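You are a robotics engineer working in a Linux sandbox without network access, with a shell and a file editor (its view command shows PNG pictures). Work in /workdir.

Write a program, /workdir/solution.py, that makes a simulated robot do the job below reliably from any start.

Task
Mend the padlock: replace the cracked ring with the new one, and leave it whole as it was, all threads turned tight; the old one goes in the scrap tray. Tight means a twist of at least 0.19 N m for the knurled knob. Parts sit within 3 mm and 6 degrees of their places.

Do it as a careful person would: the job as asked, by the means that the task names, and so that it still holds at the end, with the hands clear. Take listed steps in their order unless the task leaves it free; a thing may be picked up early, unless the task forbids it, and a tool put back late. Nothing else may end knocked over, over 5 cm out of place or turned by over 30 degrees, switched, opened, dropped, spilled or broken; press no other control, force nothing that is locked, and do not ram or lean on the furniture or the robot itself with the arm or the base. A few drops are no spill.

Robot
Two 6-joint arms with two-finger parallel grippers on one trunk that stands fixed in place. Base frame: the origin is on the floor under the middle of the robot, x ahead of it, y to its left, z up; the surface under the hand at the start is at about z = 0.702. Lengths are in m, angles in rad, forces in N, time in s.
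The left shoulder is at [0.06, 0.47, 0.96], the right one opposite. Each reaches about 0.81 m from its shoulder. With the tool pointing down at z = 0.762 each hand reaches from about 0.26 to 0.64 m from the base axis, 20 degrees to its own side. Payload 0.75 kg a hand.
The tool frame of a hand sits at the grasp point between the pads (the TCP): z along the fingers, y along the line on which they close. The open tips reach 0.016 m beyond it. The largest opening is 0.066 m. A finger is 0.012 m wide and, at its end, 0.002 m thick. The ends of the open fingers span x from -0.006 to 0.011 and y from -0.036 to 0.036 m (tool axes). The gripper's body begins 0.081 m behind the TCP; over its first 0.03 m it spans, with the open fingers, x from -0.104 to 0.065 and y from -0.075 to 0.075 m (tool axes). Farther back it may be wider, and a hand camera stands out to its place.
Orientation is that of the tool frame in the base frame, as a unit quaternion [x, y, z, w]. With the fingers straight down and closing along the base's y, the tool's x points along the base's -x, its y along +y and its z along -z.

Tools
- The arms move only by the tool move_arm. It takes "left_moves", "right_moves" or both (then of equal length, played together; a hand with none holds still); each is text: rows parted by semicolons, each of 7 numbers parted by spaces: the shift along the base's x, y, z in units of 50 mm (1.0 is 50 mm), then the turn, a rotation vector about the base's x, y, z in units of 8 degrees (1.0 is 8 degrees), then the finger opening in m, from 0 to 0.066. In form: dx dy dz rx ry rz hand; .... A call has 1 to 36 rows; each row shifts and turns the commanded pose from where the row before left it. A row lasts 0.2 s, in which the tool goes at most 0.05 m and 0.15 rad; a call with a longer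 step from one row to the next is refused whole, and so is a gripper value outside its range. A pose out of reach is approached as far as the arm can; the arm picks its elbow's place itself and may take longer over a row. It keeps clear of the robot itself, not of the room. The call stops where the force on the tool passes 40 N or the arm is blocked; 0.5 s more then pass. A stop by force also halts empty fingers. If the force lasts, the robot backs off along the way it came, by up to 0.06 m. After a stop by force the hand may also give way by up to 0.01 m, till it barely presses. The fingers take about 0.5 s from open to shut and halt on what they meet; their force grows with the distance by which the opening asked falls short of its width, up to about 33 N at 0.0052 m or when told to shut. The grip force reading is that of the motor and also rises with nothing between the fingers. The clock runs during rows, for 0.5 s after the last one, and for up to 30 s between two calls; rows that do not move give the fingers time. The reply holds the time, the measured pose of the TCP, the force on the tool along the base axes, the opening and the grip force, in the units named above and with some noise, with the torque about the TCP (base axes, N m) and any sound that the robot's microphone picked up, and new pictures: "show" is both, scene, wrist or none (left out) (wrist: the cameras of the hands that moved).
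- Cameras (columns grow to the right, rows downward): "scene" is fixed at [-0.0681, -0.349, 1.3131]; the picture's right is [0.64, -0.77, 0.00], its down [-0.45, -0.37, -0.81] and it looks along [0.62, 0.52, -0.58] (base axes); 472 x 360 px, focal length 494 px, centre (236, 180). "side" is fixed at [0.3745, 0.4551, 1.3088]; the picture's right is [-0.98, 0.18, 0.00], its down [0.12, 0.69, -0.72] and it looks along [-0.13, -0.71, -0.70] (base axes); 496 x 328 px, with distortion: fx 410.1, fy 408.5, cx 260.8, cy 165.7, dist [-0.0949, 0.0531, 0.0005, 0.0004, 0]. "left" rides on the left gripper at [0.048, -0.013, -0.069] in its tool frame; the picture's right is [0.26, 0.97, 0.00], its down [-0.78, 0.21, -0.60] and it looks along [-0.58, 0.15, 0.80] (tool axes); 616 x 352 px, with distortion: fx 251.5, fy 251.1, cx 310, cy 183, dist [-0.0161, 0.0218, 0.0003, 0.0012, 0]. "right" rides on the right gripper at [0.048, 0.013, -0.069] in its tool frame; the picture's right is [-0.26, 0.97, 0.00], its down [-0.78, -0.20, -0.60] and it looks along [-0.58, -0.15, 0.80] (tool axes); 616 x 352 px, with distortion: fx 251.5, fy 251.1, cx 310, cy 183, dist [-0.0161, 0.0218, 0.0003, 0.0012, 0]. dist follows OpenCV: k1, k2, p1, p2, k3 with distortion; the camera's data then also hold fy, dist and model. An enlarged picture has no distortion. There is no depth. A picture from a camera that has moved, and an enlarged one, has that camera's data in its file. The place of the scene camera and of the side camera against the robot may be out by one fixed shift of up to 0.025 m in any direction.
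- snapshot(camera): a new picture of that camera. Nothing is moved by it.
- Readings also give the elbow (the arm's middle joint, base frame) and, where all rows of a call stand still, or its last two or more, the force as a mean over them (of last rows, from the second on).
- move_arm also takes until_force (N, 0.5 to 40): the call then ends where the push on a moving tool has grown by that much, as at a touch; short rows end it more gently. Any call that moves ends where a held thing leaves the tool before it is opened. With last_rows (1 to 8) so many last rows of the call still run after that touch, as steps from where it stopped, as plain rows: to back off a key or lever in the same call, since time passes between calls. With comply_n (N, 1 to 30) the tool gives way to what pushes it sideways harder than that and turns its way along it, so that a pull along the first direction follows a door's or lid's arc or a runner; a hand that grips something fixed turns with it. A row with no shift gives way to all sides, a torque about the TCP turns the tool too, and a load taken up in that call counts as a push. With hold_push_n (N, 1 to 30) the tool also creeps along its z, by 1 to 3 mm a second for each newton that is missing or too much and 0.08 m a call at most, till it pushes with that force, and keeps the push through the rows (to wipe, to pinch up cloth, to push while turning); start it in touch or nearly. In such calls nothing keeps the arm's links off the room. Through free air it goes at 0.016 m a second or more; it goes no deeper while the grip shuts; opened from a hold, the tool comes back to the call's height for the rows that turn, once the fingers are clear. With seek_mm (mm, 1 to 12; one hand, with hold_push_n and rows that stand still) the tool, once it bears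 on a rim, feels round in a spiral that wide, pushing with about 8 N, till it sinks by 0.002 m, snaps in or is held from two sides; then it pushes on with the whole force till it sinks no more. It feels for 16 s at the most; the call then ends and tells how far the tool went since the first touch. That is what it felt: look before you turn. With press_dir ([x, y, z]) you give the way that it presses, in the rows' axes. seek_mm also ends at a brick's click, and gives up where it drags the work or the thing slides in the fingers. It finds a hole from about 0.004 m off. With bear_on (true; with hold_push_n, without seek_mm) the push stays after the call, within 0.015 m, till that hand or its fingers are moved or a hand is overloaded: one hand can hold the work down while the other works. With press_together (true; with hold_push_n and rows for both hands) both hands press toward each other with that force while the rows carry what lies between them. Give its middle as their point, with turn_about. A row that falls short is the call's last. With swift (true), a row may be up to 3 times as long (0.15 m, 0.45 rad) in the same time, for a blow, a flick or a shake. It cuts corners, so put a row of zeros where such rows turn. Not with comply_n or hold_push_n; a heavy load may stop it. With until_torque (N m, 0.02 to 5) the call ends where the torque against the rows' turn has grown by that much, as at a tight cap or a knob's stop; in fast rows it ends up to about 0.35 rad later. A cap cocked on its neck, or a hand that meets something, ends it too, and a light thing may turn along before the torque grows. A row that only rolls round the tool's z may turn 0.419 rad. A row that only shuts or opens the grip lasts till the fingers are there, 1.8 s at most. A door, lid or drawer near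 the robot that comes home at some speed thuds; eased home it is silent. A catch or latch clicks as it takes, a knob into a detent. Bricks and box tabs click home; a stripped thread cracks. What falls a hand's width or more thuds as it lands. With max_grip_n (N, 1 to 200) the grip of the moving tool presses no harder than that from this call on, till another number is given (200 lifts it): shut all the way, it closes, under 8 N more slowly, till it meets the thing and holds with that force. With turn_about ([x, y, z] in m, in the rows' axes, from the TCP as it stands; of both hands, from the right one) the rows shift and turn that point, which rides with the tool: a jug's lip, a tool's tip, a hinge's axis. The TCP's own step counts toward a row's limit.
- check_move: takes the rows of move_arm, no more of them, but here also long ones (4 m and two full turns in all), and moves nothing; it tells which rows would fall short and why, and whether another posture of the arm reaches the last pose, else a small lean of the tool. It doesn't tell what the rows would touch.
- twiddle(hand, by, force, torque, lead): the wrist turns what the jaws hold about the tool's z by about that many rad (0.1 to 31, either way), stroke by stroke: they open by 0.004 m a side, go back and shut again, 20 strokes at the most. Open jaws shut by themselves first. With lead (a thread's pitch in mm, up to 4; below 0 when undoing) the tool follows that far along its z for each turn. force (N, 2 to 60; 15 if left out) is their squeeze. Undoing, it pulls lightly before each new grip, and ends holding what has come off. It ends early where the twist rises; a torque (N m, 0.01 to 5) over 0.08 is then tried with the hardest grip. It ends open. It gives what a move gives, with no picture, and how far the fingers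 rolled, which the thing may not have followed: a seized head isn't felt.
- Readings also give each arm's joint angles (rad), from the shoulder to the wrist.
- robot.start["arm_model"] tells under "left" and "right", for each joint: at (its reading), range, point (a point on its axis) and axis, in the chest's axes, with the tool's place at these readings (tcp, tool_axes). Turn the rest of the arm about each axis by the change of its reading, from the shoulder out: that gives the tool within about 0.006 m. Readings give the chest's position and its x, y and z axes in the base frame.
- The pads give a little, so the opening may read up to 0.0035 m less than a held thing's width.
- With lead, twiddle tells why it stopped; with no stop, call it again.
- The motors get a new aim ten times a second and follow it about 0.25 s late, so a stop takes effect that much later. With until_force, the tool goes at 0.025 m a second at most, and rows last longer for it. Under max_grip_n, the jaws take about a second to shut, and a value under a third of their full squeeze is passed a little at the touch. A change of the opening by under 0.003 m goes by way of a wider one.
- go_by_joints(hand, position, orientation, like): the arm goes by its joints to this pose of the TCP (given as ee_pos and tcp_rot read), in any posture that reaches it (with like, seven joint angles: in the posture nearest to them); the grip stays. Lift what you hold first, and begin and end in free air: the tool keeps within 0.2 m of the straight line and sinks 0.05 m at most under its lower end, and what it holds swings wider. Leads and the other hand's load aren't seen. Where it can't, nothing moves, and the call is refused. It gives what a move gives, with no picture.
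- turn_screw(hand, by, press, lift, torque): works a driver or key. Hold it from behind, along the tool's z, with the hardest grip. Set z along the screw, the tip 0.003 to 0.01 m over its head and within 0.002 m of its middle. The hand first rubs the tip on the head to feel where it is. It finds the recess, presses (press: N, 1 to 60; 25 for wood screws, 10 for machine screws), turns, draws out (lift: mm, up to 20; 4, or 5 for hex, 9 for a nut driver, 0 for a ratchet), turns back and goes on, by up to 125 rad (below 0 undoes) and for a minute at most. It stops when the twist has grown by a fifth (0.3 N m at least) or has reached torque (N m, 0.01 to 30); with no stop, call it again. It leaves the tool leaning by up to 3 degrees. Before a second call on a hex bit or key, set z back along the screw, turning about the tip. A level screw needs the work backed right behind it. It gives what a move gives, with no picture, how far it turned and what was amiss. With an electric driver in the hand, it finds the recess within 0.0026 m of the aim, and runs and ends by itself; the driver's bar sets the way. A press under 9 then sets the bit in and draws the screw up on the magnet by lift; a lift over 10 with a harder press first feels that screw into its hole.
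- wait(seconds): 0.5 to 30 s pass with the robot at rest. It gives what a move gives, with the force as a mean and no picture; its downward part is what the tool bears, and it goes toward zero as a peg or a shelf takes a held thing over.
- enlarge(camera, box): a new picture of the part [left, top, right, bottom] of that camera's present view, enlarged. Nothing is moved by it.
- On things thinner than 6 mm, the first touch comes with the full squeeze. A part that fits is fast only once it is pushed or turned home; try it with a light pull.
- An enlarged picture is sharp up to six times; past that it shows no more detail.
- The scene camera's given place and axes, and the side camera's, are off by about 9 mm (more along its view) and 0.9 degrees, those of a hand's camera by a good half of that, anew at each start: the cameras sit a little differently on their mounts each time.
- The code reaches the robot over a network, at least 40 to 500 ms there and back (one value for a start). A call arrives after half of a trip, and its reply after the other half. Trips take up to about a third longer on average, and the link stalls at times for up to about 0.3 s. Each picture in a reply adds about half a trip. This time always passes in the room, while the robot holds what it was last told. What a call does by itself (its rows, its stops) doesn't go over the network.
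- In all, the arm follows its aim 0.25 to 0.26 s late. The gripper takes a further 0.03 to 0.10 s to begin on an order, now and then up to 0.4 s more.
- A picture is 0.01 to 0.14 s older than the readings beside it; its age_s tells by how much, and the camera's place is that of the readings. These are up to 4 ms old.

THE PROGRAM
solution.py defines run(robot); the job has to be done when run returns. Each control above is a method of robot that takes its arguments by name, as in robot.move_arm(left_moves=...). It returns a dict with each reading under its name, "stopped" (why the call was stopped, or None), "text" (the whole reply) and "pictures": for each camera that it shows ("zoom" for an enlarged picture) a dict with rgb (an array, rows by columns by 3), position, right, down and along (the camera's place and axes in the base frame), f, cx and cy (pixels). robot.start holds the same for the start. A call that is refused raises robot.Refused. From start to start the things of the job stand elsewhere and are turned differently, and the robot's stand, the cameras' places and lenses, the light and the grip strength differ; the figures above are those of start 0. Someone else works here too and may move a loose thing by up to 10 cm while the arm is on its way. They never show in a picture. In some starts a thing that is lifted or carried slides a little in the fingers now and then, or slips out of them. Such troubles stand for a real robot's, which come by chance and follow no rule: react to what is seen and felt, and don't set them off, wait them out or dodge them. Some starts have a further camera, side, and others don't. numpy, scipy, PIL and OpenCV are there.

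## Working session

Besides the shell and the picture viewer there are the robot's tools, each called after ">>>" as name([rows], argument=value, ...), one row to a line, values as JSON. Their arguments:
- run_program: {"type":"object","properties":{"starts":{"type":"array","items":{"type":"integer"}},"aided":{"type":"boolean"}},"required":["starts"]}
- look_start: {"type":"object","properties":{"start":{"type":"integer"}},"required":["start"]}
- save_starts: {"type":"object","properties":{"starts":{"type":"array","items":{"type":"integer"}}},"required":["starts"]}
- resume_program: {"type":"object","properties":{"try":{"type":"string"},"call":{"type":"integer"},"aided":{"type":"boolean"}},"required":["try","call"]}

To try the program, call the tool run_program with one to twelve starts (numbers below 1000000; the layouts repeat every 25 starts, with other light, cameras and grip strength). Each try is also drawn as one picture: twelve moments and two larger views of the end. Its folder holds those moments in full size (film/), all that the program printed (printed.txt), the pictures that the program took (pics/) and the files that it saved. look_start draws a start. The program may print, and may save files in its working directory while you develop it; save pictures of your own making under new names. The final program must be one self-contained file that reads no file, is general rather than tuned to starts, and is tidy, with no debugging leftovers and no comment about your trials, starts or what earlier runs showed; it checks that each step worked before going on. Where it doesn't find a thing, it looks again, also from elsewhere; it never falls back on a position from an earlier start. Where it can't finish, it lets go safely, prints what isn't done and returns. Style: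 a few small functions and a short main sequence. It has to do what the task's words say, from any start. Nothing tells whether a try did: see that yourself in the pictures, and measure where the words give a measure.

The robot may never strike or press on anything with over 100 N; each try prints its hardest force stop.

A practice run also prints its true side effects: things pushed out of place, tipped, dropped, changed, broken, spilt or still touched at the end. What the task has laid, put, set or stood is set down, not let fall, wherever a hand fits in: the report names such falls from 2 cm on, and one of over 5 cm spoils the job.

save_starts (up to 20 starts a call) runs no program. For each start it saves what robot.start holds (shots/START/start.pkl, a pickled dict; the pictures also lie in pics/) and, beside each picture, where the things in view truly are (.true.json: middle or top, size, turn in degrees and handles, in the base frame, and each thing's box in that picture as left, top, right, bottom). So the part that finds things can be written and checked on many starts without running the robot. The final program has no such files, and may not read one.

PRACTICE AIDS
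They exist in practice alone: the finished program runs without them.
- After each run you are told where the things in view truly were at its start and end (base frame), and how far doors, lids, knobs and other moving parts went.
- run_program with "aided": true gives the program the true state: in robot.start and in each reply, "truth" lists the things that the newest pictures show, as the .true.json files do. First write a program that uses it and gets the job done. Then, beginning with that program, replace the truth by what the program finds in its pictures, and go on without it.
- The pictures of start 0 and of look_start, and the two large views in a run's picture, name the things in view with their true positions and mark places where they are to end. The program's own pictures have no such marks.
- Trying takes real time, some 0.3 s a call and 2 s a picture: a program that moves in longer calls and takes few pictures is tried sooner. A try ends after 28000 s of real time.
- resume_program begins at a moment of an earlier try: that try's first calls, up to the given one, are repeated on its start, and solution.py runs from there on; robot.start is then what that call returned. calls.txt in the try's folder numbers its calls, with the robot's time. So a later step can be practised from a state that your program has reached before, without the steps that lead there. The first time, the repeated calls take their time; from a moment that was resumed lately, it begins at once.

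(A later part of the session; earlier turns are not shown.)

```bash
cd /workdir && cat mk.sh && cat dev/devhead.py dev/p1_shapes.py dev/p2_vision.py
```

```text
#!/bin/bash
cd /workdir; cat dev/devhead.py dev/p[0-9]_*.py $@ dev/devtail.py > solution.py; python3 -m py_compile solution.py; date
import pickle, traceback
_LOG=[]
class Rec:
    def __init__(s,robot):
        s.robot=robot; s.start=robot.start; s.Refused=robot.Refused; s.resumed=robot.start['time']>1
        if s.resumed: s.start=pickle.load(open('/workdir/runs/%s/log.pkl'%open('/workdir/dev/resume.txt').read().split()[0],'rb'))[0][2]
        _LOG.append(('start',{},s.start))
    def __getattr__(s,n):
        f=getattr(s.robot,n)
        def g(**k):
            r=f(**k); _LOG.append((n,k,r)); return r
        return g
def NOTE(n,**k): _LOG.append(('note',k,{'text':n}))
def DEBUG(pic,pixels,good): _LOG.append(('dots',dict(pixels=pixels.astype('f'),good=good),{'text':''}))
def TRUTH(name):
    for n,k,r in _LOG[::-1]:
        for t in r.get('truth') or []:
            if t['name']==name: return t
_SKIP=[]
def _plain(d): return {k:v for k,v in d.items() if k not in('robot','lens','reply','shape','grasps','grasp','seat','arms','arm','things','knob','plate','old','new','tray','survey','views')}
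def SAVE(b,step,thing):
    import copy
    views={a.name:[dict(p.__dict__,bodies=[]) for p in a.views] for a in b.arms}
    _LOG.append(('dots0',dict(views=views,**copy.deepcopy(dict(step=(step.__name__,thing.name),bench=_plain(b.__dict__),arm=b.arm.name,arms=[_plain(a.__dict__) for a in b.arms],things=[_plain(t.__dict__) for t in b.things]))),{'text':''}))
def _SHAPES(): return [BOARD,POCKET,TRAY,RING,PLATE,KNOB]+TRAY_WALLS+FRAME+FINGERS+KNUCKLES
def RESTORE(b):
    if not b.robot.resumed: return False
    run,call=open('/workdir/dev/resume.txt').read().split();c=0;S=None
    L=pickle.load(open('/workdir/runs/%s/log.pkl'%run,'rb'));c=L[0][1].get('first',0)
    for n,k,r in L[1:]:
        if n not in('note','dots','dots0'): c+=1
        if n=='dots0' and c==int(call): S=k
    _LOG[0][1]['first']=int(call)
    b.__dict__.update(S['bench']);b.arm=[a for a in b.arms if a.name==S['arm']][0]
    b.arms.sort(key=lambda a:a.name!=S['arms'][0]['name'])
    for o,d in zip(b.arms+b.things,S['arms']+S['things']): o.__dict__.update({k:v for k,v in d.items() if k not in('sag','weight')})
    for a in b.arms:
        for d in (S['views'] or {}).get(a.name,[]):
            p=Picture.__new__(Picture);p.__dict__.update(d);a.views.append(p)
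    _SKIP.append(S['step']);return True
def SKIP(step,thing):
    if _SKIP and _SKIP[0]==(step.__name__,thing.name): _SKIP.clear()
    return bool(_SKIP)
"""Mend the letter padlock: knob off, end plate off, change the top ring, end plate on, knob on and tight.

Unless said otherwise, poses are in the board's frame: the origin on its top under the spindle, x toward the pin."""
import functools
import itertools

import cv2
import numpy as np
from numpy.linalg import inv, norm
from scipy.spatial import ConvexHull
from scipy.spatial.transform import Rotation

MM, DEG = 0.001, np.pi / 180
OPEN = 0.066


class Trouble(Exception):
    """A step did not work."""


# ---------------------------------------------------------------- poses and shapes

def pose(shift=(0, 0, 0), turn=(0, 0, 0)):
    """4x4 pose from a shift and a rotation vector."""
    T = np.eye(4)
    T[:3, :3], T[:3, 3] = cv2.Rodrigues(np.array(turn, float))[0], shift
    return T


def carry(T, points):
    return np.asarray(points) @ T[:3, :3].T + T[:3, 3]


def gap(a, b):
    """Shift and rotation vector that lead from pose a to pose b."""
    return np.r_[b[:3, 3] - a[:3, 3], Rotation.from_matrix(b[:3, :3] @ a[:3, :3].T).as_rotvec()]


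def moved(T, step):
    """Pose T shifted, and turned about its own origin, by a step as gap gives it."""
    out = pose(turn=step[3:]) @ T
    out[:3, 3] = T[:3, 3] + step[:3]
    return out


def raised(T, height):
    return pose([0, 0, height]) @ T


def spun(angle):
    return pose(turn=[0, 0, angle])


def pitched(angle):
    return pose(turn=[0, angle, 0])


def lean(T):
    return np.arccos(np.clip(T[..., 2, 2], -1, 1))


def spread(*sigmas):
    return np.diag(np.square(sigmas))


def ramp(value, low, high):
    return np.clip((value - low) / (high - low), 0, 1)


def loop(x0, x1, half, radius, z):
    """Outline of a rectangle with rounded corners at height z; sizes in mm."""
    corners = [(x1 - radius, half - radius), (x0 + radius, half - radius),
               (x0 + radius, radius - half), (x1 - radius, radius - half)]
    return np.array([[x + radius * np.cos(a), y + radius * np.sin(a), z] for k, (x, y) in enumerate(corners)
                     for a in np.linspace(k, k + 1, 11) * np.pi / 2]) * MM


def circle(radius, z, x=0):
    return loop(x - radius, x + radius, radius, radius, z)


TINTS = {
    'wood': lambda r, g, b: np.maximum(ramp(r - b, 25, 45) * ramp(g - b - .3 * (r - b), 0, 8) * ramp(g / r, 1.1, 1.03)
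                                       * ramp(b / r, .17, .3), ramp(np.minimum(r, g), 185, 205)),
    'brass': lambda r, g, b: ramp(r, 35, 60) * ramp(g / r, .4, .5) * ramp(g / r, 1.05, .95) * ramp(b / r, .36, .24),
    'blue': lambda r, g, b: ramp(b / g, 1.15, 1.4) * ramp(b / r, 1.05, 1.4),
    'green': lambda r, g, b: ramp(g / r, 1.1, 1.4) * ramp(g / b, 1.1, 1.35),
    'red': lambda r, g, b: ramp(r / g, 1.2, 1.45) * ramp(g - b - .3 * (r - b), 4, -4),
    'dark': lambda r, g, b: ramp(r, 110, 60),
    'any': lambda r, g, b: 0 * r + .5,
}


class Shape:
    """A convex body. Rims are further edges, each with +1 on a face that looks up or -1 on one that looks down.

    Its outline is looked for only above the given z; on a body with two faces, above means toward the camera."""

    def __init__(self, tint, layers, rims=(), above=-1.0):
        self.tint, self.points, self.rims, self.above = tint, np.vstack(layers), rims, above
        self.planes = np.unique(ConvexHull(self.points).equations.round(6), axis=0)
        self.size = np.ptp(self.points, axis=0)

    def beyond(self, T, points):
        """How far each point lies outside each face of the body at pose T."""
        return carry(inv(T), points) @ self.planes[:, :3].T + self.planes[:, 3]


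def distance(points, bodies):
    """Distance of each point from the nearest of the bodies, each a shape with its pose."""
    return np.min([shape.beyond(T, points).max(axis=-1) for shape, T, *_ in bodies], axis=0)


def box(xs, ys, zs):
    return Shape('any', [[[x * MM, y * MM, z * MM] for x in xs for y in ys for z in zs]])


BOARD = Shape('wood', [loop(-85, 85, 170, 0, z) for z in (-10, 0)])
BOARD_TOP = Shape('wood', [BOARD.points], [(loop(-18.5, 56.6, 18.5, 0, 9.5), 1)], above=-0.1 * MM)
POCKET = box((-36, 73), (-36, 36), (0, 9.5))
GROUND = [(shape, np.eye(4)) for shape in (POCKET, BOARD, box((-900, 900), (-900, 900), (-200, -10)))]
TRAY = Shape('red', [loop(-42.5, 42.5, 37.5, 5, z) for z in (-11, 11)])
TRAY_WALLS = [box((39.5 * s, 42.5 * s), (-37.5, 37.5), (-11, 11)) for s in (1, -1)] + [
    box((-42.5, 42.5), (34.5 * s, 37.5 * s), (-11, 11)) for s in (1, -1)] + [box((-42.5, 42.5), (-37.5, 37.5), (-11, -7))]
STUD_TOP = 79 * MM
FRAME = [Shape('brass', [loop(-17.8, 55.8, 17.8, 11.4, z) for z in (9.5, 12)], above=11 * MM),
         Shape('any', [circle(17.7, 12), circle(17.7, 46.8), circle(16.5, 48)], above=13 * MM),
         Shape('any', [circle(6, z, 44) for z in (12, 61)], above=13 * MM),
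         Shape('any', [circle(2.9, z, 44) for z in (61, 69)], above=62 * MM),
         Shape('any', [circle(6, z) for z in (48, 61)], above=49 * MM),
         Shape('any', [circle(3.8, 61), circle(3.8, 77.7), circle(2.7, 79)], above=62 * MM)]
RING = Shape('blue', [circle(r, z * s) for r, z in ((17.7, 4.8), (16.5, 6)) for s in (1, -1)],
             [(circle(r, 4.8 * s)[::way], s) for r, way in ((7.2, 1), (17.7, -1)) for s in (1, -1)], 4 * MM)
PLATE = Shape('brass', [loop(-36.8, 36.8, 17.8, 11.4, z) for z in (-4, 4)],
              [(circle(4.4, 4 * s, x), s) for x in (25, -19) for s in (1, -1)])
KNOB = Shape('any', [circle(8.5, -11), circle(13.5, -2.8), circle(13.5, 7.8), circle(10.75, 11)],
             [(circle(r, z)[::-1], np.sign(z)) for r, z in ((10.75, 11), (13.5, 7.8), (8.5, -11))], -4 * MM)
FINGERS = [Shape('dark', [np.array([[9, -.08, 16], [9, 1.6, 16], [-1.05, -.08, 16], [-1.05, 1.6, 16], [18.75, 4.5, -34],
                                    [18.75, 23.75, -34], [-17.8, 4.5, -34], [-30, 24, -34]]) * [MM, s * MM, MM]],
                 above=-6 * MM) for s in (1, -1)]
KNUCKLES = [Shape('dark', [[[x * MM, s * y * MM, z * MM] for y in (3, 26) for x, z in
                            ((19, -32), (28, -38), (31, -47), (27, -80), (-36, -80), (-36, -40))]]) for s in (1, -1)]


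# ---------------------------------------------------------------- pictures

class Picture:
    """An undistorted picture with its camera's pose and the bodies (shape, pose, margin) that stand in its view."""

    def __init__(self, data):
        rgb, self.f, self.bodies, self.earlier = data['rgb'], data['f'], [], None
        self.centre, self.size = np.array([data['cx'], data['cy']]) - 0.5, np.array(rgb.shape[1::-1])
        if 'dist' in data:
            lens = np.array([[self.f, 0, self.centre[0]], [0, self.f, self.centre[1]], [0, 0, 1]])
            rgb = cv2.undistort(rgb, lens, np.array(data['dist']))
        self.rgb = cv2.GaussianBlur(rgb.astype(np.float32), (0, 0), 0.6)
        axes = np.array([data['right'], data['down'], data['along']]).T
        self.pose = pose(data['position'], Rotation.from_matrix(axes).as_rotvec())

    def project(self, points):
        seen = carry(inv(self.pose), points)
        return seen[..., :2] / np.maximum(seen[..., 2:], 2 * MM) * self.f + self.centre

    def colours(self, pixels):
        pixels = np.clip(pixels, 0, self.size - 1).astype(np.float32)
        return cv2.remap(self.rgb, pixels, None, cv2.INTER_LINEAR)

    def sees(self, points, more=()):
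        """Whether the points are in the picture with no body before them."""
        seen = (abs(self.project(points) - self.size / 2) < self.size / 2 - 3).all(axis=-1)
        for shape, T, margin in [*self.bodies, *more]:
            eye = shape.beyond(T, self.pose[:3, 3])
            closing = eye - shape.beyond(T, points[seen]) + 1e-12
            crossing = (eye - margin) / closing
            enters = np.where(closing > 0, crossing, 0).max(axis=-1, initial=0)
            seen[seen] = enters > np.where(closing < 0, crossing, 1).min(axis=-1, initial=1)
        return seen

    def changed(self, points):
        """How much, from 0 to 1, the points look different from what an earlier picture from the same place showed."""
        if self.earlier is None:
            return 0
        now, pixels = self.colours(self.project(points)), self.earlier.project(points)
        differences = [norm(np.sqrt(now + 10) - np.sqrt(self.earlier.colours(pixels + shift) + 10), axis=-1)
                       for shift in itertools.product((-1, 0, 1), repeat=2)]
        return ramp(np.min(differences, axis=0), 0.8, 2.5) * self.earlier.sees(points)


def tinted(name, colours):
    return TINTS[name](*np.moveaxis(colours + 4, -1, 0))


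def trace(pic, T, path, side=1):
    """Points every few pixels round a closed path on a thing at pose T, with their normals in the picture."""
    path = np.vstack([path, path[0]])
    steps = np.diff(pic.project(carry(T, path)), axis=0)
    run = np.r_[0, np.cumsum(np.minimum(norm(steps, axis=1), 900) + 1e-9)]
    at = np.arange(0.5, run[-1], min(4, run[-1] / 24 + 0.1))
    normals = steps[np.searchsorted(run, at) - 1] @ [[0, -side], [side, 0]]
    return np.array([np.interp(at, run, c) for c in path.T]).T, normals / (norm(normals, axis=1)[:, None] + 1e-12)


def outline(pic, T, shape):
    """Points on the silhouette and the facing rims of a shape at pose T, with normals that lead out of it."""
    order = cv2.convexHull(pic.project(carry(T, shape.points)).astype(np.float32), returnPoints=False)[:, 0]
    eye = (inv(T) @ pic.pose)[:3, 3]
    pieces = [trace(pic, T, shape.points[order])]
    pieces += [trace(pic, T, rim, up) for rim, up in shape.rims if (eye[2] - rim[0, 2]) * up > 0]
    points, normals = (np.vstack(column) for column in zip(*pieces))
    face = round(eye[2] / norm(eye)) if len(shape.rims) > 1 else 1
    keep = (points[:, 2] * face > shape.above) | (face == 0)
    return carry(T, points[keep]), normals[keep]


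def edges(pic, tint, pixels, normals, reach):
    """Offsets along the normals of the best edge within reach (pixels), and whether there is one."""
    along = np.arange(-reach - 2, reach + 2.1, 0.5)
    lines = pixels[:, None] + along[:, None] * normals[:, None]
    across = (normals @ [[0, 1], [-1, 0]])[:, None]
    colour = sum(pic.colours(lines + k * across) for k in (-1, 0, 1)) / 3
    slope, inside = norm(colour[:, 5:-3] - colour[:, 3:-5], axis=2), tinted(tint, colour)
    peak = (slope >= np.roll(slope, 1, 1)) & (slope >= np.roll(slope, -1, 1)) & (slope > 6)
    peak[:, [0, -1]] = False
    near = np.exp(-(along[4:-4] / reach) ** 2)
    score = peak * np.sqrt(slope) * near * (0.1 + inside[:, :-8]) * (1.4 - inside[:, 8:])
    row, best = np.arange(len(score)), np.maximum(score.argmax(axis=1), 1)
    a, b, c = (slope[row, best + k] for k in (-1, 0, 1))
    return along[4 + best] + np.clip(0.25 * (a - c) / (a - 2 * b + c - 1e-6), -.5, .5), score.max(axis=1) > 0


def sightings(pic, pieces, reach):
    """Visible outline points of shapes at their poses, with normals, the offsets of their edges and which have one."""
    rows = [np.zeros((0, 7))]
    for shape, T in pieces:
        points, normals = outline(pic, T, shape)
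        keep = pic.sees(points, [(other, at, 0.3 * MM) for other, at in pieces if other is not shape])
        if keep.any():
            found = edges(pic, shape.tint, pic.project(points[keep]), normals[keep], reach)
            rows.append(np.column_stack([points[keep], normals[keep], *found]))
    rows = np.vstack(rows)
    return rows[:, :3], rows[:, 3:5], rows[:, 5], rows[:, 6] > 0


def fit(pic, pieces, T, doubt, reach, step=np.zeros(6)):
    """Fit a thing (shapes with their poses on it) to the picture's edges. T and the covariance doubt are the guess.

    Gives the step from T in the thing's own frame, the covariance that is left and the share of its outline found."""
    left, share, grain = doubt, 0.0, max(1, pic.f / 400)
    for reach in grain * np.geomspace(reach, 2.5, 2 + int(2 * np.log(reach / 2.5))):
        now = T @ pose(step[:3], step[3:])
        points, normals, offset, found = sightings(pic, [(shape, now @ at) for shape, at in pieces], reach)
        if len(points) < 12:
            return step, doubt, 0.0
        pixels = pic.project(points)
        nudges = [T @ pose(s[:3], s[3:]) @ inv(now) for s in step + 1e-5 * np.eye(6)]
        slopes = np.array([((pic.project(carry(n, points)) - pixels) * normals).sum(1) for n in nudges]).T / 1e-5
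        wanted = offset + slopes @ step
        for width in reach * np.array([1, .6, .4, .3, .3]):
            weight = found / (1 + ((wanted - slopes @ step) / width) ** 2) ** 2 / (0.8 + reach / 8) ** 2
            left = inv(inv(doubt) + slopes.T @ (slopes * weight[:, None]))
            step = left @ slopes.T @ (weight * wanted)
        good = found & (abs(wanted - slopes @ step) < 1.2 * grain)
        share = good.sum() / (len(good) + 5)
    DEBUG(pic, pixels, good)  #dev
    return step, left, share


def square(half, cell):
    """Points of a level grid round the origin."""
    count = int(half / cell)
    return np.mgrid[-count:count + 1, -count:count + 1, :1][..., 0].transpose(1, 2, 0) * cell


def match(pics, shape, centre, half, turns):
    """Level poses within half (x, y) of the centre at which the shape stands out by its tint or as a change, best first."""
    def mean(area):
        sums = [cv2.filter2D(layer, -1, area / area.sum())[near] for layer in (votes, views)]
        return sums[0] / (sums[1] + 0.5)

    cell, rim, radius = shape.size[0] / 60 + MM, shape.size[1] / 6, norm(shape.size[:2]) / 2
    grid, around = square(max(half) + radius + rim, cell) + centre, square(radius + rim, cell)
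    near, top = (abs(grid - centre)[..., :2] < half).all(axis=-1), grid + [0, 0, shape.points[:, 2].max()]
    votes, views, scores = 0.0, 0.0, []
    for pic in pics:
        colours, seen = pic.colours(pic.project(top)), pic.sees(top)
        more = tinted('red', colours) + 3 * tinted('brass', colours) if shape is BOARD else 2 * pic.changed(top)
        votes, views = votes + (2 * tinted(shape.tint, colours) + more - 1) * seen, views + seen
    for turn in turns:
        out = shape.beyond(raised(spun(turn), MM), around).max(axis=-1)
        scores.append((mean(out < 0) - mean((out >= 0) & (out < rim))) / 2)
    scores, spots = np.array(scores), grid[near]
    while scores.max() > 0.12:
        turn, spot = np.unravel_index(scores.argmax(), scores.shape)
        NOTE('match', thing=shape.tint, score=scores.max(), T=pose(spots[spot], [0, 0, turns[turn]]))  #dev
        yield pose(spots[spot], [0, 0, turns[turn]])
        scores[:, norm(spots - spots[spot], axis=1) < 1.5 * radius] = 0


def read_letters(pic, T, known):
    """The pose T of a ring, turned so that the letters A to H run upright from its x axis; None if they can't be read.

    If they are known to do so roughly, less of them has to be made out."""
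    def strokes(band):
        return cv2.GaussianBlur(band, (0, 0), 1) - cv2.blur(np.tile(band, 3), (21, 1))[:, 360:720]

    def likeness(flip, turn):
        wanted = np.roll(np.rot90(letters, 2 * flip), turn, 1) * seen
        expected = known and not flip and abs(turn) < 20
        enough = seen.mean() > (0.1 if expected else 0.19)
        return enough * (shown * wanted).sum() / (norm(shown) * norm(wanted) + 1e-6) + 0.12 * expected

    angle, z = np.meshgrid(np.arange(360) * DEG, np.linspace(4.1, -4.1, 28) * MM)
    outward = np.dstack([np.cos(angle), np.sin(angle), 0 * z])
    points = carry(T, outward * RING.size[0] / 2 + z[..., None] * [0, 0, 1])
    rays = pic.pose[:3, 3] - points
    seen = pic.sees(points) & ((outward @ T[:3, :3].T * rays).sum(axis=2) > 0.15 * norm(rays, axis=2))
    letters = np.zeros(z.shape, np.float32)
    for k, letter in enumerate('ABCDEFGH'):
        cv2.putText(letters, letter, (45 * k + 11, 24), cv2.FONT_HERSHEY_SIMPLEX, 1, 1, 4)
    letters, shown = strokes(letters), strokes(pic.colours(pic.project(points))[..., 1]) * seen
    score, flip, turn = max((likeness(flip, turn), flip, turn) for flip in (0, 1) for turn in range(-180, 180))
    NOTE('letters', score=float(score), flip=flip, turn=turn, seen=seen.mean())  #dev
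    return T @ spun(turn * DEG) @ pose(turn=[flip * np.pi, 0, 0]) if score > 0.62 else None


def locate(pic, shape, tries, solids):
    """Share of the outline found and pose of the best fit that is mostly in sight and keeps out of the solids.

    Each try is a pose, the axes of its doubt, and the doubt."""
    fits = []
    for x, y in (0, 0), (1, 0), (-1, 0), (.5, 1), (-.5, 1), (.5, -1), (-.5, -1):
        for guess, axes, doubt in tries:
            about = pose(guess[:3, 3] - axes[:3, 3]) @ axes
            step, _, share = fit(pic, [(shape, inv(about) @ guess)], about, doubt, 10, np.r_[x, y, 0, 0, 0, 0] * 6 * MM)
            T = about @ pose(step[:3], step[3:]) @ inv(about) @ guess
            share *= ramp(pic.sees(outline(pic, T, shape)[0]).mean(), 0, 0.35)
            fits.append((share * ramp(distance(carry(T, shape.points), solids).min(), -7 * MM, -3.5 * MM), T))
        best = max(fits, key=lambda found: found[0])
        if best[0] > 0.8:
            break
    return best
```

```bash
cd /workdir && cat dev/p3_arm.py dev/p4_bench.py
```

```text
# ---------------------------------------------------------------- the arm

DOWN = pose(turn=[0, np.pi, 0])
JOINTS = [0, 1, 3, 4, 5, 6]
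FRICTION = np.array([4, 13, 6, 2, 2, 7]) * 0.001        # how far each joint trails its aim, rad
GIVE = np.array([0, -4, -1.8, 0, 0, 0]) * 0.001         # how far it sags under each newton in the hand
JITTER = np.array([0, .6, -1.3, 0, 1, 0])               # how the joints stray together from one move to the next
REACH = 0.6057                                          # shoulder to wrist
FIRST_DOUBT = spread(*[.008] * 3, *[.05] * 3, .02, .02, .01, .003, .003, .1, *[.006] * 3, *[.01] * 3)
HAND = 0.2                                              # wrist to TCP


def hand(tips, yaw=0.0, tilt=0.0):
    """Pose of a tool that points down with its fingertips at a place and its camera looking along yaw."""
    return pose(tips, [0, 0, yaw]) @ pose(turn=[0, -tilt, 0]) @ DOWN @ pose([-3 * MM, 0, -16 * MM])


def fingers(opening, shapes=FINGERS + KNUCKLES):
    return [(shape, pose([0, opening / 2 * (-1) ** k, 0])) for k, shape in enumerate(shapes)]


class Arm:
    """One arm. From its own pictures it learns 18 errors: of its joints, of the board's pose, of its camera's mount."""

    def __init__(self, robot, name):
        self.robot, self.name = robot, name
        model, chest = robot.start['arm_model'][name], np.array(robot.start['chest position'])
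        self.zero, self.limits = np.array(model['at'])[JOINTS], np.array(model['range'])[JOINTS].T
        self.pivots = np.array(model['point'])[JOINTS] + chest
        self.axes = np.array([np.array(model['axis'][j]) / norm(model['axis'][j]) for j in JOINTS])
        self.home = pose(model['tcp'] + chest, Rotation.from_matrix(np.transpose(model['tool_axes'])).as_rotvec())
        self.leftward = np.r_[0, 0, 0, 0, 0, -np.sign(self.axes[5] @ self.home[:3, 2])]
        self.lens = Picture(robot.start['pictures'][name])
        self.take(robot.start)
        self.rough_board, self.rough_mount = np.eye(4), inv(self.forward(self.read)[0]) @ self.lens.pose
        self.aim, self.grip, self.burden, self.droop = None, OPEN, 0, np.array([0, -.021, -.01, 0, 0, 0])
        self.errors, self.doubt, self.looked, self.views = np.zeros(18), FIRST_DOUBT, self.read, []

    @property
    def q(self):
        return self.read + self.errors[:6]

    @property
    def sag(self):
        return self.droop + self.burden * GIVE

    @property
    def board(self):
        """The board's pose in the base frame."""
        return self.rough_board @ pose(self.errors[6:9], self.errors[9:12])

    @property
    def mount(self):
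        return self.rough_mount @ pose(self.errors[12:15], self.errors[15:])

    @property
    def tool(self):
        return self.tool_at(self.q)

    @property
    def shoulder(self):
        return carry(inv(self.board), self.pivots[1])

    def tool_at(self, q):
        return inv(self.board) @ self.forward(q)[0]

    def forward(self, q):
        """Tool pose in the base frame at joint angles q, and the Jacobian there."""
        T, axes, pivots = np.eye(4), [], []
        for axis, pivot, angle in zip(self.axes, self.pivots, q - self.zero):
            axes.append(T[:3, :3] @ axis)
            pivots.append(carry(T, pivot))
            turn = pose(turn=axis * angle)
            turn[:3, 3] = pivot - turn[:3, :3] @ pivot
            T = T @ turn
        T = T @ self.home
        return T, np.hstack([np.cross(axes, T[:3, 3] - pivots), axes]).T

    def stretch(self, tools):
        """Line from the shoulder to the wrist at each tool pose, and how far it goes beyond the arm's reach."""
        wrist = tools[..., :3, 3] - HAND * tools[..., :3, 2] - self.shoulder
        least_bend = np.maximum(0.175 - wrist[..., 2] / REACH, 0.065)
        return wrist, norm(wrist, axis=-1) - REACH * np.cos(least_bend)

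    def inverse(self, T):
        """Joint angles that put the tool at T, leaning it a little at the end of the reach; or None."""
        for _ in range(3):
            wrist, over = self.stretch(T)
            T = moved(T, np.r_[0, 0, 0, np.cross(T[:3, 2], wrist) / REACH * np.clip(over, 0, 5 * MM) / HAND])
        q = np.array([self.zero[0], .5, 1.3, 0, 1.3, 0])
        for _ in range(30):
            now, jacobian = self.forward(q)
            miss = gap(now, self.board @ T)
            if abs(miss).max() < 2e-5:
                return q if (q == np.clip(q, *self.limits * .99)).all() else None
            step = np.linalg.solve(jacobian.T @ jacobian + 1e-6 * np.eye(6), jacobian.T @ miss)
            q = q + step * min(1, 0.5 / abs(step[:5]).max())
            q[2], q[5] = max(q[2], 0.25), (q[5] + np.pi) % (2 * np.pi) - np.pi
        return None

    def effort(self, tools):
        """How awkward each of the tool poses is; infinite where it is out of reach."""
        (wrist, over), tilt = self.stretch(tools), np.pi - lean(tools)
        roll = np.arctan2((tools[..., :3, 1] * wrist).sum(axis=-1), -(tools[..., :3, 0] * wrist).sum(axis=-1))
        return np.where((over < 0) & (tilt < 50 * DEG) & (abs(roll) < 2.75),
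                        tilt + 0.01 * roll ** 2 + 0.7 * ramp(over, -0.035, 0), np.inf)

    def take(self, reply):
        """Take in the readings of a reply; the tool's place refines the joint angles, which come rounded."""
        self.stopped, self.opening = reply['stopped'], reply[self.name + '_opening']
        q = np.array(reply[self.name + '_joint angles'])[JOINTS]
        T, jacobian = self.forward(q)
        self.pull, self.twist = -reply[self.name + '_force'][2], -T[:3, 2] @ reply[self.name + '_wrist_torque']
        miss = reply[self.name + '_ee_pos'] - T[:3, 3]
        self.read = q + jacobian[:3].T @ np.linalg.solve(jacobian[:3] @ jacobian[:3].T + 0.005 * np.eye(3), miss)

    def jump(self, q):
        """Go to joint angles through free air by an absolute command, after which the joints' aim is known."""
        self.aim = q - self.errors[:6] + self.sag
        T = self.forward(self.aim)[0]
        self.take(self.robot.go_by_joints(hand=self.name, position=T[:3, 3].tolist(),
                                          orientation=Rotation.from_matrix(T[:3, :3]).as_quat().tolist(),
                                          like=np.insert(self.aim, 2, 0).tolist()))

    def send(self, aims, **options):
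        """Command a series of joint aims, one row each."""
        for first in range(0, len(aims), 36):
            chunk = [self.aim] + list(aims[first:first + 36])
            poses = [self.forward(q)[0] for q in chunk]
            rows = [np.r_[gap(a, b) / ([.05] * 3 + [8 * DEG] * 3), self.grip] for a, b in zip(poses, poses[1:])]
            text = '; '.join(' '.join('%.5f' % v for v in row) for row in rows)
            self.take(self.robot.move_arm(**{self.name + '_moves': text}, **options))
            self.aim = self.read + self.sag if self.stopped else chunk[-1]
            if self.stopped and 'torque grew' in self.stopped:
                return
            if self.stopped:
                raise Trouble(self.stopped)

    def follow(self, path, free=True):
        """Go along a series of joint angles, leading each joint by its sag and friction. Free moves teach the sag."""
        steps = np.diff([self.q, *path], axis=0)
        leads = np.sign(steps) * FRICTION * (abs(steps) * len(path) > 0.002)
        self.send(path + leads - self.errors[:6] + self.sag)
        if free:
            lag = self.aim - self.read - self.sag
            self.droop = self.droop + 0.25 * (lag - np.clip(lag - (lag - leads[-1])[4] * JITTER, -FRICTION, FRICTION))
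        NOTE('follow', miss=gap(self.tool, self.tool_at(path[-1])), err=path[-1] - self.q, sag=self.sag)  #dev

    def glide(self, T, speed=0.05, free=True):
        """Take the tool straight to T."""
        start = self.tool
        way = gap(start, T)
        count = int(max(norm(way[:3]) / (0.2 * speed), norm(way[3:]) / 0.1)) + 2
        path = [self.inverse(moved(start, way * (k + 1) / count)) for k in range(count)]
        if any(q is None for q in path):
            raise Trouble('a pose is out of reach')
        self.follow(path, free)

    def nudge(self, miss, free=True):
        """Take out a small miss with shoulder and wrist alone, leaning the tool a little: the other joints stray more."""
        step, turn = np.zeros(6), self.board[:3, :3]
        jacobian = self.forward(self.q)[1][np.ix_([0, 1, 2, 5], [1, 3, 4, 5])]
        step[[1, 3, 4, 5]] = np.linalg.solve(jacobian, np.r_[turn @ miss[:3], miss[5]]).clip(-.08, .08)
        self.follow([self.q + step / 2, self.q + step], free)

    def settle(self, T, within=1.2 * MM, level=2.5 * MM):
        """Take the tool straight to T and go on correcting till it is that near, sideways and in height."""
        for tries in range(14):
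            miss, ease = gap(self.tool, T), 1 + 0.1 * max(tries - 4, 0)
            NOTE('settle', miss=miss)  #dev
            miss[2] *= abs(miss[2]) > level * ease
            if norm(miss[3:5]) > 2 * DEG * ease or norm(miss * [1, 1, .5, 0, 0, .06]) > 6 * MM:
                self.glide(T)
            elif miss[2] or norm(miss * [1, 1, 0, 0, 0, .02]) > within * ease:
                self.nudge(miss)
            else:
                return
        if norm(gap(self.tool, T)[:3]) > 4 * MM:
            raise Trouble('something is in the way of the hand')

    def lower(self, T):
        """Feel down to T in short steps, stopping at what is in the way; gives the height that is left."""
        for height in np.arange(-1.5 * MM, self.tool[2, 3] - T[2, 3] - MM, 4 * MM)[::-1]:
            self.nudge(gap(self.tool, raised(T, height)), free=False)
            NOTE('lower', miss=gap(self.tool, raised(T, height)), pull=self.pull)  #dev
            if self.tool[2, 3] - T[2, 3] > height + 2.5 * MM and self.pull < -2.5:
                break
        NOTE('lowered', miss=gap(self.tool, T))  #dev
        return self.tool[2, 3] - T[2, 3]

    def roll(self, turn, pace=0.41, pressing=False, **options):
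        """Roll the wrist to the left, by pace in each row, with the other joints at ease unless pressing."""
        aim = self.aim if pressing else self.read + self.sag
        self.send(np.linspace(aim, aim + turn * self.leftward, int(abs(turn) / pace) + 2), **options)

        self.grip, self.burden = opening, 0
        self.send([self.aim])

    def picture(self, at=None, zoom=1.0):
        """A picture from the hand, enlarged round the point at."""
        size = self.lens.size
        self.lens.pose = self.tool @ self.mount
        middle = size / 2 if at is None else self.lens.project(at)
        corner = np.clip(middle - size / zoom / 2, 0, size - size / zoom)
        box = [int(v) for v in np.r_[corner, corner + size / zoom]]
        pic = Picture(self.robot.enlarge(camera=self.name, box=box)['pictures']['zoom'])
        pic.read, pic.opening = self.read, self.opening
        return self.posed(pic)

    def posed(self, pic, bodies=()):
        """The picture with its camera's pose and the fingers in its view as they are now believed to have been."""
        tool = self.tool_at(pic.read + self.errors[:6])
        margin = MM + 1.5 * np.sqrt(self.doubt[12, 12])
        pic.pose, pic.bodies = tool @ self.mount, [(s, tool @ at, margin) for s, at in fingers(pic.opening)] + list(bodies)
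        return pic

    def learn(self, pic, pieces, eye, reach, scatter=0.0):
        """Correct the errors by a thing's edges, tried from scattered guesses; eye() is the camera's pose against it."""
        errors, effect = self.errors, []
        pic.pose = eye()
        for self.errors in errors + 1e-5 * np.eye(18):
            effect.append(gap(np.eye(4), pic.pose @ inv(eye())) / 1e-5)
        self.errors, effect = errors, np.transpose(effect)
        doubt = effect @ self.doubt @ effect.T + spread(*[0.1 * MM] * 3, *[0.001] * 3)
        shifts = {0, -scatter, scatter}
        fits = [fit(pic, pieces, np.eye(4), doubt, reach, np.r_[x, y, 0, 0, 0, 0]) for x in shifts for y in shifts]
        step, left, share = max(fits, key=lambda found: found[2])
        NOTE('learn', step=step, share=share)  #dev
        if share > 0.7:
            gain = self.doubt @ effect.T @ inv(doubt)
            self.errors, self.doubt = errors + gain @ step, self.doubt - gain @ (doubt - left) @ gain.T
        return share > 0.7

    def sight_board(self, pic, bodies, reach=8, scatter=0.0):
        travel = min(abs(pic.read - self.looked).max(), 1)
        self.doubt = self.doubt + spread(.002, .003, .003, .004, .004, .004, *[0] * 12) * (0.1 + travel)
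        self.looked = pic.read
        return self.learn(self.posed(pic, bodies), [(BOARD if reach > 10 else BOARD_TOP, np.eye(4))],
                          lambda: self.tool_at(pic.read + self.errors[:6]) @ self.mount, reach, scatter)

    def sight_fingers(self, pic, reach=4, scatter=0.0):
        pic.bodies = []
        return self.learn(pic, fingers(pic.opening, FINGERS), lambda: self.mount, reach, scatter)


# ---------------------------------------------------------------- the bench: what lies where

HOVER = 0.038
ABOUT = np.arange(-180, 180, 15) * DEG
FLAT = spread(.005, .005, .0004, .005, .005, .1)
ATTITUDES = [spun(yaw) for yaw in ABOUT[::6]] + [pose(turn=spun(yaw)[:3, 0] * tilt * DEG)
                                                 for tilt, step in ((22, 6), (90, 2), (180, 24)) for yaw in ABOUT[::step]]
ASKEW = spread(.005, .005, .005, .2, .2, .2)
GRIPPED = spread(.003, .001, .003, .02, .1, .03)


class Thing:
    """A loose thing. Its seat is its pose on the padlock; held is its pose in the tool frame while it is gripped."""

    def __init__(self, name, shape, seat=(0, 0, 0), pinch=(0, 0, 0), turns=np.arange(0, 360, 6) * DEG):
        self.name, self.shape, self.held, self.lost, self.read = name, shape, None, False, False
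        self.seat = self.pose = pose(np.array(seat) * MM)
        self.leeway = 1.5 * MM + shape.size[2] / 13
        self.grasp = DOWN @ pose(np.array(pinch) * -MM)
        self.grasps = np.array([spun(turn) @ pitched(pitch) @ self.grasp @ pose([0, 0, -4 * MM * abs(np.sin(2 * pitch))])
                                for turn in turns for pitch in np.arange(-180, 180, 5) * DEG])


@functools.lru_cache(8)
def hand_points(opening):
    """Points all over the fingers, the camera and the gripper's body, in the tool frame."""
    points = [carry(at, np.linspace(shape.points[:, None], shape.points, 7).reshape(-1, 3)) for shape, at in fingers(opening)]
    body, camera = np.mgrid[-104:66:13, -75:76:15, -81:-80], np.mgrid[36:73:12, -36:37:12, -55:-54]
    return np.unique(np.vstack(points + [grid.reshape(3, -1).T * MM for grid in (body, camera)]).round(4), axis=0)


class Bench:
    """What is known of the things on the table, kept up to date by looking from the working arm."""

    def __init__(self, robot):
        self.robot, self.arms, self.frame = robot, [Arm(robot, name) for name in ('left', 'right')], np.eye(4)
        self.arm = None
        self.knob, self.plate, self.old, self.new, self.tray = self.things = [
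            Thing('knob', KNOB, (0, 0, 80), (0.8, 0, 9)), Thing('end plate', PLATE, (19, 0, 65), (3.5, 0, 14), (0, np.pi)),
            Thing('cracked ring', RING, (0, 0, 54), (3.5, 0, 13.5)), Thing('new ring', RING, (0, 0, 54), (3.5, 0, 13)),
            Thing('scrap tray', TRAY)]
        self.new.lost = self.tray.lost = True
        self.new.pose = self.tray.pose = None

    @property
    def load(self):
        return [thing for thing in self.things if thing.held is not None]

    def bodies(self, *without):
        """Shape, pose and margin of everything on the table but the given things."""
        for thing in self.load:
            thing.pose = self.arm.tool @ thing.held
        loose = [(shape, t.pose, MM * (4 if t is self.tray else 1)) for t in self.things if not t.lost and t not in without
                 for shape in (TRAY_WALLS if t is self.tray else [t.shape])]
        return loose + [(shape, self.frame, 0.5 * MM) for shape in FRAME if FRAME not in without]

    def clearance(self, tool, points, *without):
        """Room between points on the tool and all but the given things; more is asked for far from the fingertips."""
        placed = carry(tool, points)
        low = placed[:, 2] < max(0.115, placed[:, 2].min() + MM)
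        return (distance(placed[low], self.bodies(*without) + GROUND) - 7 * MM * ramp(points[low, 2], .01, -.04)).min()

    def fits(self, arm, tool, thing, gape, room):
        """Whether the hand has that room at a pose, opened by gape more than the thing, and the arm can take it there."""
        return self.clearance(tool, hand_points(thing.shape.size[1] + gape), thing) > room and arm.inverse(tool) is not None

    def rest(self, thing, T):
        """The pose T, laid flat or on its side, whichever is nearer, and let down on what is under it."""
        axis, tilt = np.cross([0, 0, 1], T[:3, 2]), lean(T)
        T = moved(T, np.r_[0, 0, .02, axis / (norm(axis) + 1e-9) * (round(tilt / (90 * DEG)) * 90 * DEG - tilt)])
        bodies, sole = self.bodies(thing) + GROUND, thing.shape.points @ T[:3, :3].T * [0.8, 0.8, 1]
        for _ in range(30):
            T = raised(T, -max(distance(T[:3, 3] + sole, bodies).min(), 0))
        return T

    def travel(self, T):
        """Go to T by the joints, rising as far as the things on the way need."""
        arm, goal = self.arm, self.arm.inverse(T)
        if goal is None:
            raise Trouble('a pose is out of reach')
        loads = [carry(t.held, t.shape.points * [k, k, 1.5]) for t in self.load for k in (.2, .6, 1)]
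        points = np.vstack([hand_points(max(arm.opening, arm.grip))] + loads)
        way, up, lifts = np.linspace(arm.q, goal, 25), np.array([0, -.012, 0, 0, .012, 0]), np.zeros(25)
        for k, q in enumerate(way):
            while lifts[k] < 40 and self.clearance(arm.tool_at(q + lifts[k] * up), points, *self.load) < 8 * MM:
                lifts[k] += 1
        lifts = np.max([np.r_[lifts[1:], 0], lifts, np.r_[0, lifts[:-1]]], axis=0)
        lifts = np.minimum(np.maximum.accumulate(lifts), np.maximum.accumulate(lifts[::-1])[::-1])
        way = np.vstack([arm.q, way + lifts[:, None] * up, goal])
        steps = np.array([gap(arm.tool_at(a), arm.tool_at(b)) for a, b in zip(way, way[1:])])
        rows = np.r_[0, np.cumsum(np.maximum(norm(steps[:, :3], axis=1) / .022, norm(steps[:, 3:], axis=1) / .11) + 1e-6)]
        at = np.r_[np.arange(rows[-1] - .75, 0, -1)[::-1], max(rows[-1] - .25, 0), rows[-1]]
        arm.follow(np.transpose([np.interp(at, rows, joint) for joint in way.T]))

    def face(self, point, away):
        """Turn a hand's camera on a point, the fingers that far away; gives whether that could be done."""
        tools = np.array([pose(point, [0, 0, yaw]) @ pitched(-tilt) @ DOWN @ pose([0.3 * away - .02, 0, -away])
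                          for yaw in ABOUT for tilt in np.arange(0, 50, 5) * DEG])
        for arm in [self.arm] + ([] if self.load else self.arms):
            effort = arm.effort(tools)
            for tool in tools[np.argsort(effort)[:np.isfinite(effort).sum()]]:
                sight = np.linspace(point, carry(tool, arm.mount[:3, 3]), 30)[8:]
                if self.clearance(tool, hand_points(OPEN), *self.load) > 0.015 < distance(sight, self.bodies(*self.things)).min():
                    self.employ(arm)
                    arm.grip = 0 if self.load else OPEN
                    self.travel(tool)
                    return True
        return False

    def look(self):
        """A whole picture from the hand, with the arm's errors and the pose of the padlock's frame corrected by it."""
        pic = self.arm.picture()
        if self.arm.sight_board(pic, self.bodies()):
            self.arm.posed(pic, self.bodies(FRAME))
            step, _, share = fit(pic, [(s, np.eye(4)) for s in FRAME], self.frame, spread(.001, .001, *[1e-5] * 3, .02), 4)
            if share > 0.6:
                self.frame = self.frame @ pose(step[:3], step[3:])
            NOTE('frame', T=self.frame, share=share)  #dev
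        return pic

    def spot(self, thing, tries):
        """Correct a thing's pose by a close look, starting from tries (pose, doubt); gives whether it was made out."""
        pic = self.look()
        if thing is not self.knob:
            zoom = np.clip((0.85 if len(tries) < 3 else 0.6) * norm(gap(pic.pose, thing.pose)[:3]) / thing.shape.size[0], 1, 2.5)
            pic = self.arm.picture(thing.pose[:3, 3], zoom)
        axes = np.eye(4) if thing.held is None else self.arm.tool
        share, T = locate(self.arm.posed(pic, self.bodies(thing)), thing.shape, [(axes @ T, axes, doubt) for T, doubt in tries],
                          self.bodies(*self.things) + GROUND)
        NOTE('inspect', thing=thing.name, step=gap(thing.pose, T), share=share, T=T)  #dev
        thing.lost = share < (0.66 if len(tries) > 1 else 0.58)
        thing.read &= not thing.lost
        if not thing.lost:
            lettered = read_letters(pic, T, thing.read) if thing is self.new else None
            thing.pose, thing.read = T if lettered is None else lettered, thing.read or lettered is not None
            drop, ray = gap(thing.pose, self.rest(thing, thing.pose)), gap(T, pic.pose)[:3]
            if thing.held is not None:
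                thing.held = inv(axes) @ thing.pose
                NOTE('held', step=gap(inv(thing.grasp), thing.held))  #dev
            elif len(tries) > 1 and abs(drop[2]) < 3.5 * MM and norm(drop[3:]) < 6.5 * DEG:
                thing.pose = moved(thing.pose, np.r_[ray * drop[2] / ray[2], drop[3:]])
        return not thing.lost

    def inspect(self, thing, doubt=None):
        """Correct the pose of a thing that has to be about where it is believed to be."""
        if thing.held is not None:
            tries = [(thing.held, GRIPPED)]
        else:
            tries = [(self.rest(thing, thing.pose), FLAT), (thing.pose, ASKEW)] if doubt is None else [(thing.pose, doubt)]
        if not self.spot(thing, tries):
            raise Trouble('the %s is not where it should be' % thing.name)

    def likely(self, thing, pics):
        """The few likeliest poses of a thing on the table."""
        turns = ABOUT / 2 if thing in (self.plate, self.tray) else [0]
        return itertools.islice(match(pics, thing.shape, [0, 0, 4 * MM], (.25, .35), turns), 4)

    def guesses(self, thing):
        """Where to look for a lost thing: under its last place, then where views from high up suggest."""
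        if thing.pose is not None:
            yield thing.pose
        for arm in [self.arm] if self.load else self.arms:
            self.employ(arm)
            pics, arm.grip = [], 0 if self.load else OPEN
            for tool, earlier in zip(self.lookout(arm), arm.views):
                self.travel(tool)
                pics.append(arm.posed(self.look(), self.bodies()))
                pics[-1].earlier = arm.posed(earlier, earlier.things)
            yield from self.likely(thing, pics)

    def find(self, thing):
        """Search for a thing if it is lost."""
        if thing.lost and thing.held is None:
            for guess in self.guesses(thing):
                thing.pose = self.rest(thing, guess)
                tries = [(self.rest(thing, thing.pose @ turn), ASKEW) for turn in ATTITUDES]
                if self.face(thing.pose[:3, 3], 0.03 + thing.shape.size[0]) and self.spot(thing, tries):
                    return
            thing.pose = None
            raise Trouble('the %s is not to be found' % thing.name)

    def park(self, arm):
        arm.jump(arm.inverse(inv(arm.board) @ hand([.33, .42 * np.sign(arm.pivots[0][1]), 1.03])))

    def lookout(self, arm):
        """Tool poses high over the board from which an arm's camera sees all round it."""
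        side = np.sign(arm.shoulder[1])
        back = arm.shoulder * [1, 1, 0] * max(1 - 0.6 / norm(arm.shoulder[:2]), 0)
        return [hand(back + [x, y * side, z], yaw * DEG * side)
                for x, y, z, yaw in ((-.1, .01, .2, -15), (-.03, .02, .15, 70), (-.03, .06, .15, -100))]

    def employ(self, arm):
        """Park the other arm and bring this one over the board. The first time, it learns its errors there."""
        if arm is self.arm:
            return
        if self.arm:
            self.travel(self.lookout(self.arm)[0])
        self.park(self.arms[arm is self.arms[0]])
        self.arm, (first, *others) = arm, self.lookout(arm)
        arm.jump(arm.inverse(first))
        if not arm.views:
            arm.views = [arm.picture()]
            arm.sight_fingers(arm.views[0], 16, 6 * MM)
            doubt = arm.doubt
            arm.sight_board(arm.views[0], [], 25, 25 * MM)
            for tool in others:
                self.travel(tool)
                arm.views.append(arm.picture())
            self.sketch(arm.views)
            for reach in (16, 8):
                arm.doubt = doubt
                seen = [arm.sight_board(pic, self.bodies(), reach) for pic in arm.views]
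            for pic in arm.views:
                pic.things = self.bodies()

    def sketch(self, pics):
        """Note the likeliest places of the things that have not been seen yet."""
        for thing in self.tray, self.new:
            if thing.pose is None:
                thing.pose = next(self.likely(thing, [self.arm.posed(pic, self.bodies()) for pic in pics]), None)
                thing.lost = thing.pose is None

    def survey(self):
        pics = [Picture(data) for name, data in self.robot.start['pictures'].items() if name in ('scene', 'side')]
        for arm in self.arms:
            arm.lens.read, arm.lens.opening = arm.read, arm.opening
            pics.append(arm.posed(arm.lens))
        _, board = match(pics, BOARD, [.45, 0, .712], .35, np.arange(-90, 90, 6) * DEG)
        for arm in self.arms:
            arm.rough_board = board
        self.arms.sort(key=lambda arm: norm(arm.shoulder))
        self.employ(self.arms[0])
        for thing in self.tray, self.new:
            thing.pose, thing.lost = None, True
        self.sketch(self.arm.views)
        for thing in self.tray, self.new:
            thing.lost = True
            self.find(thing)
```

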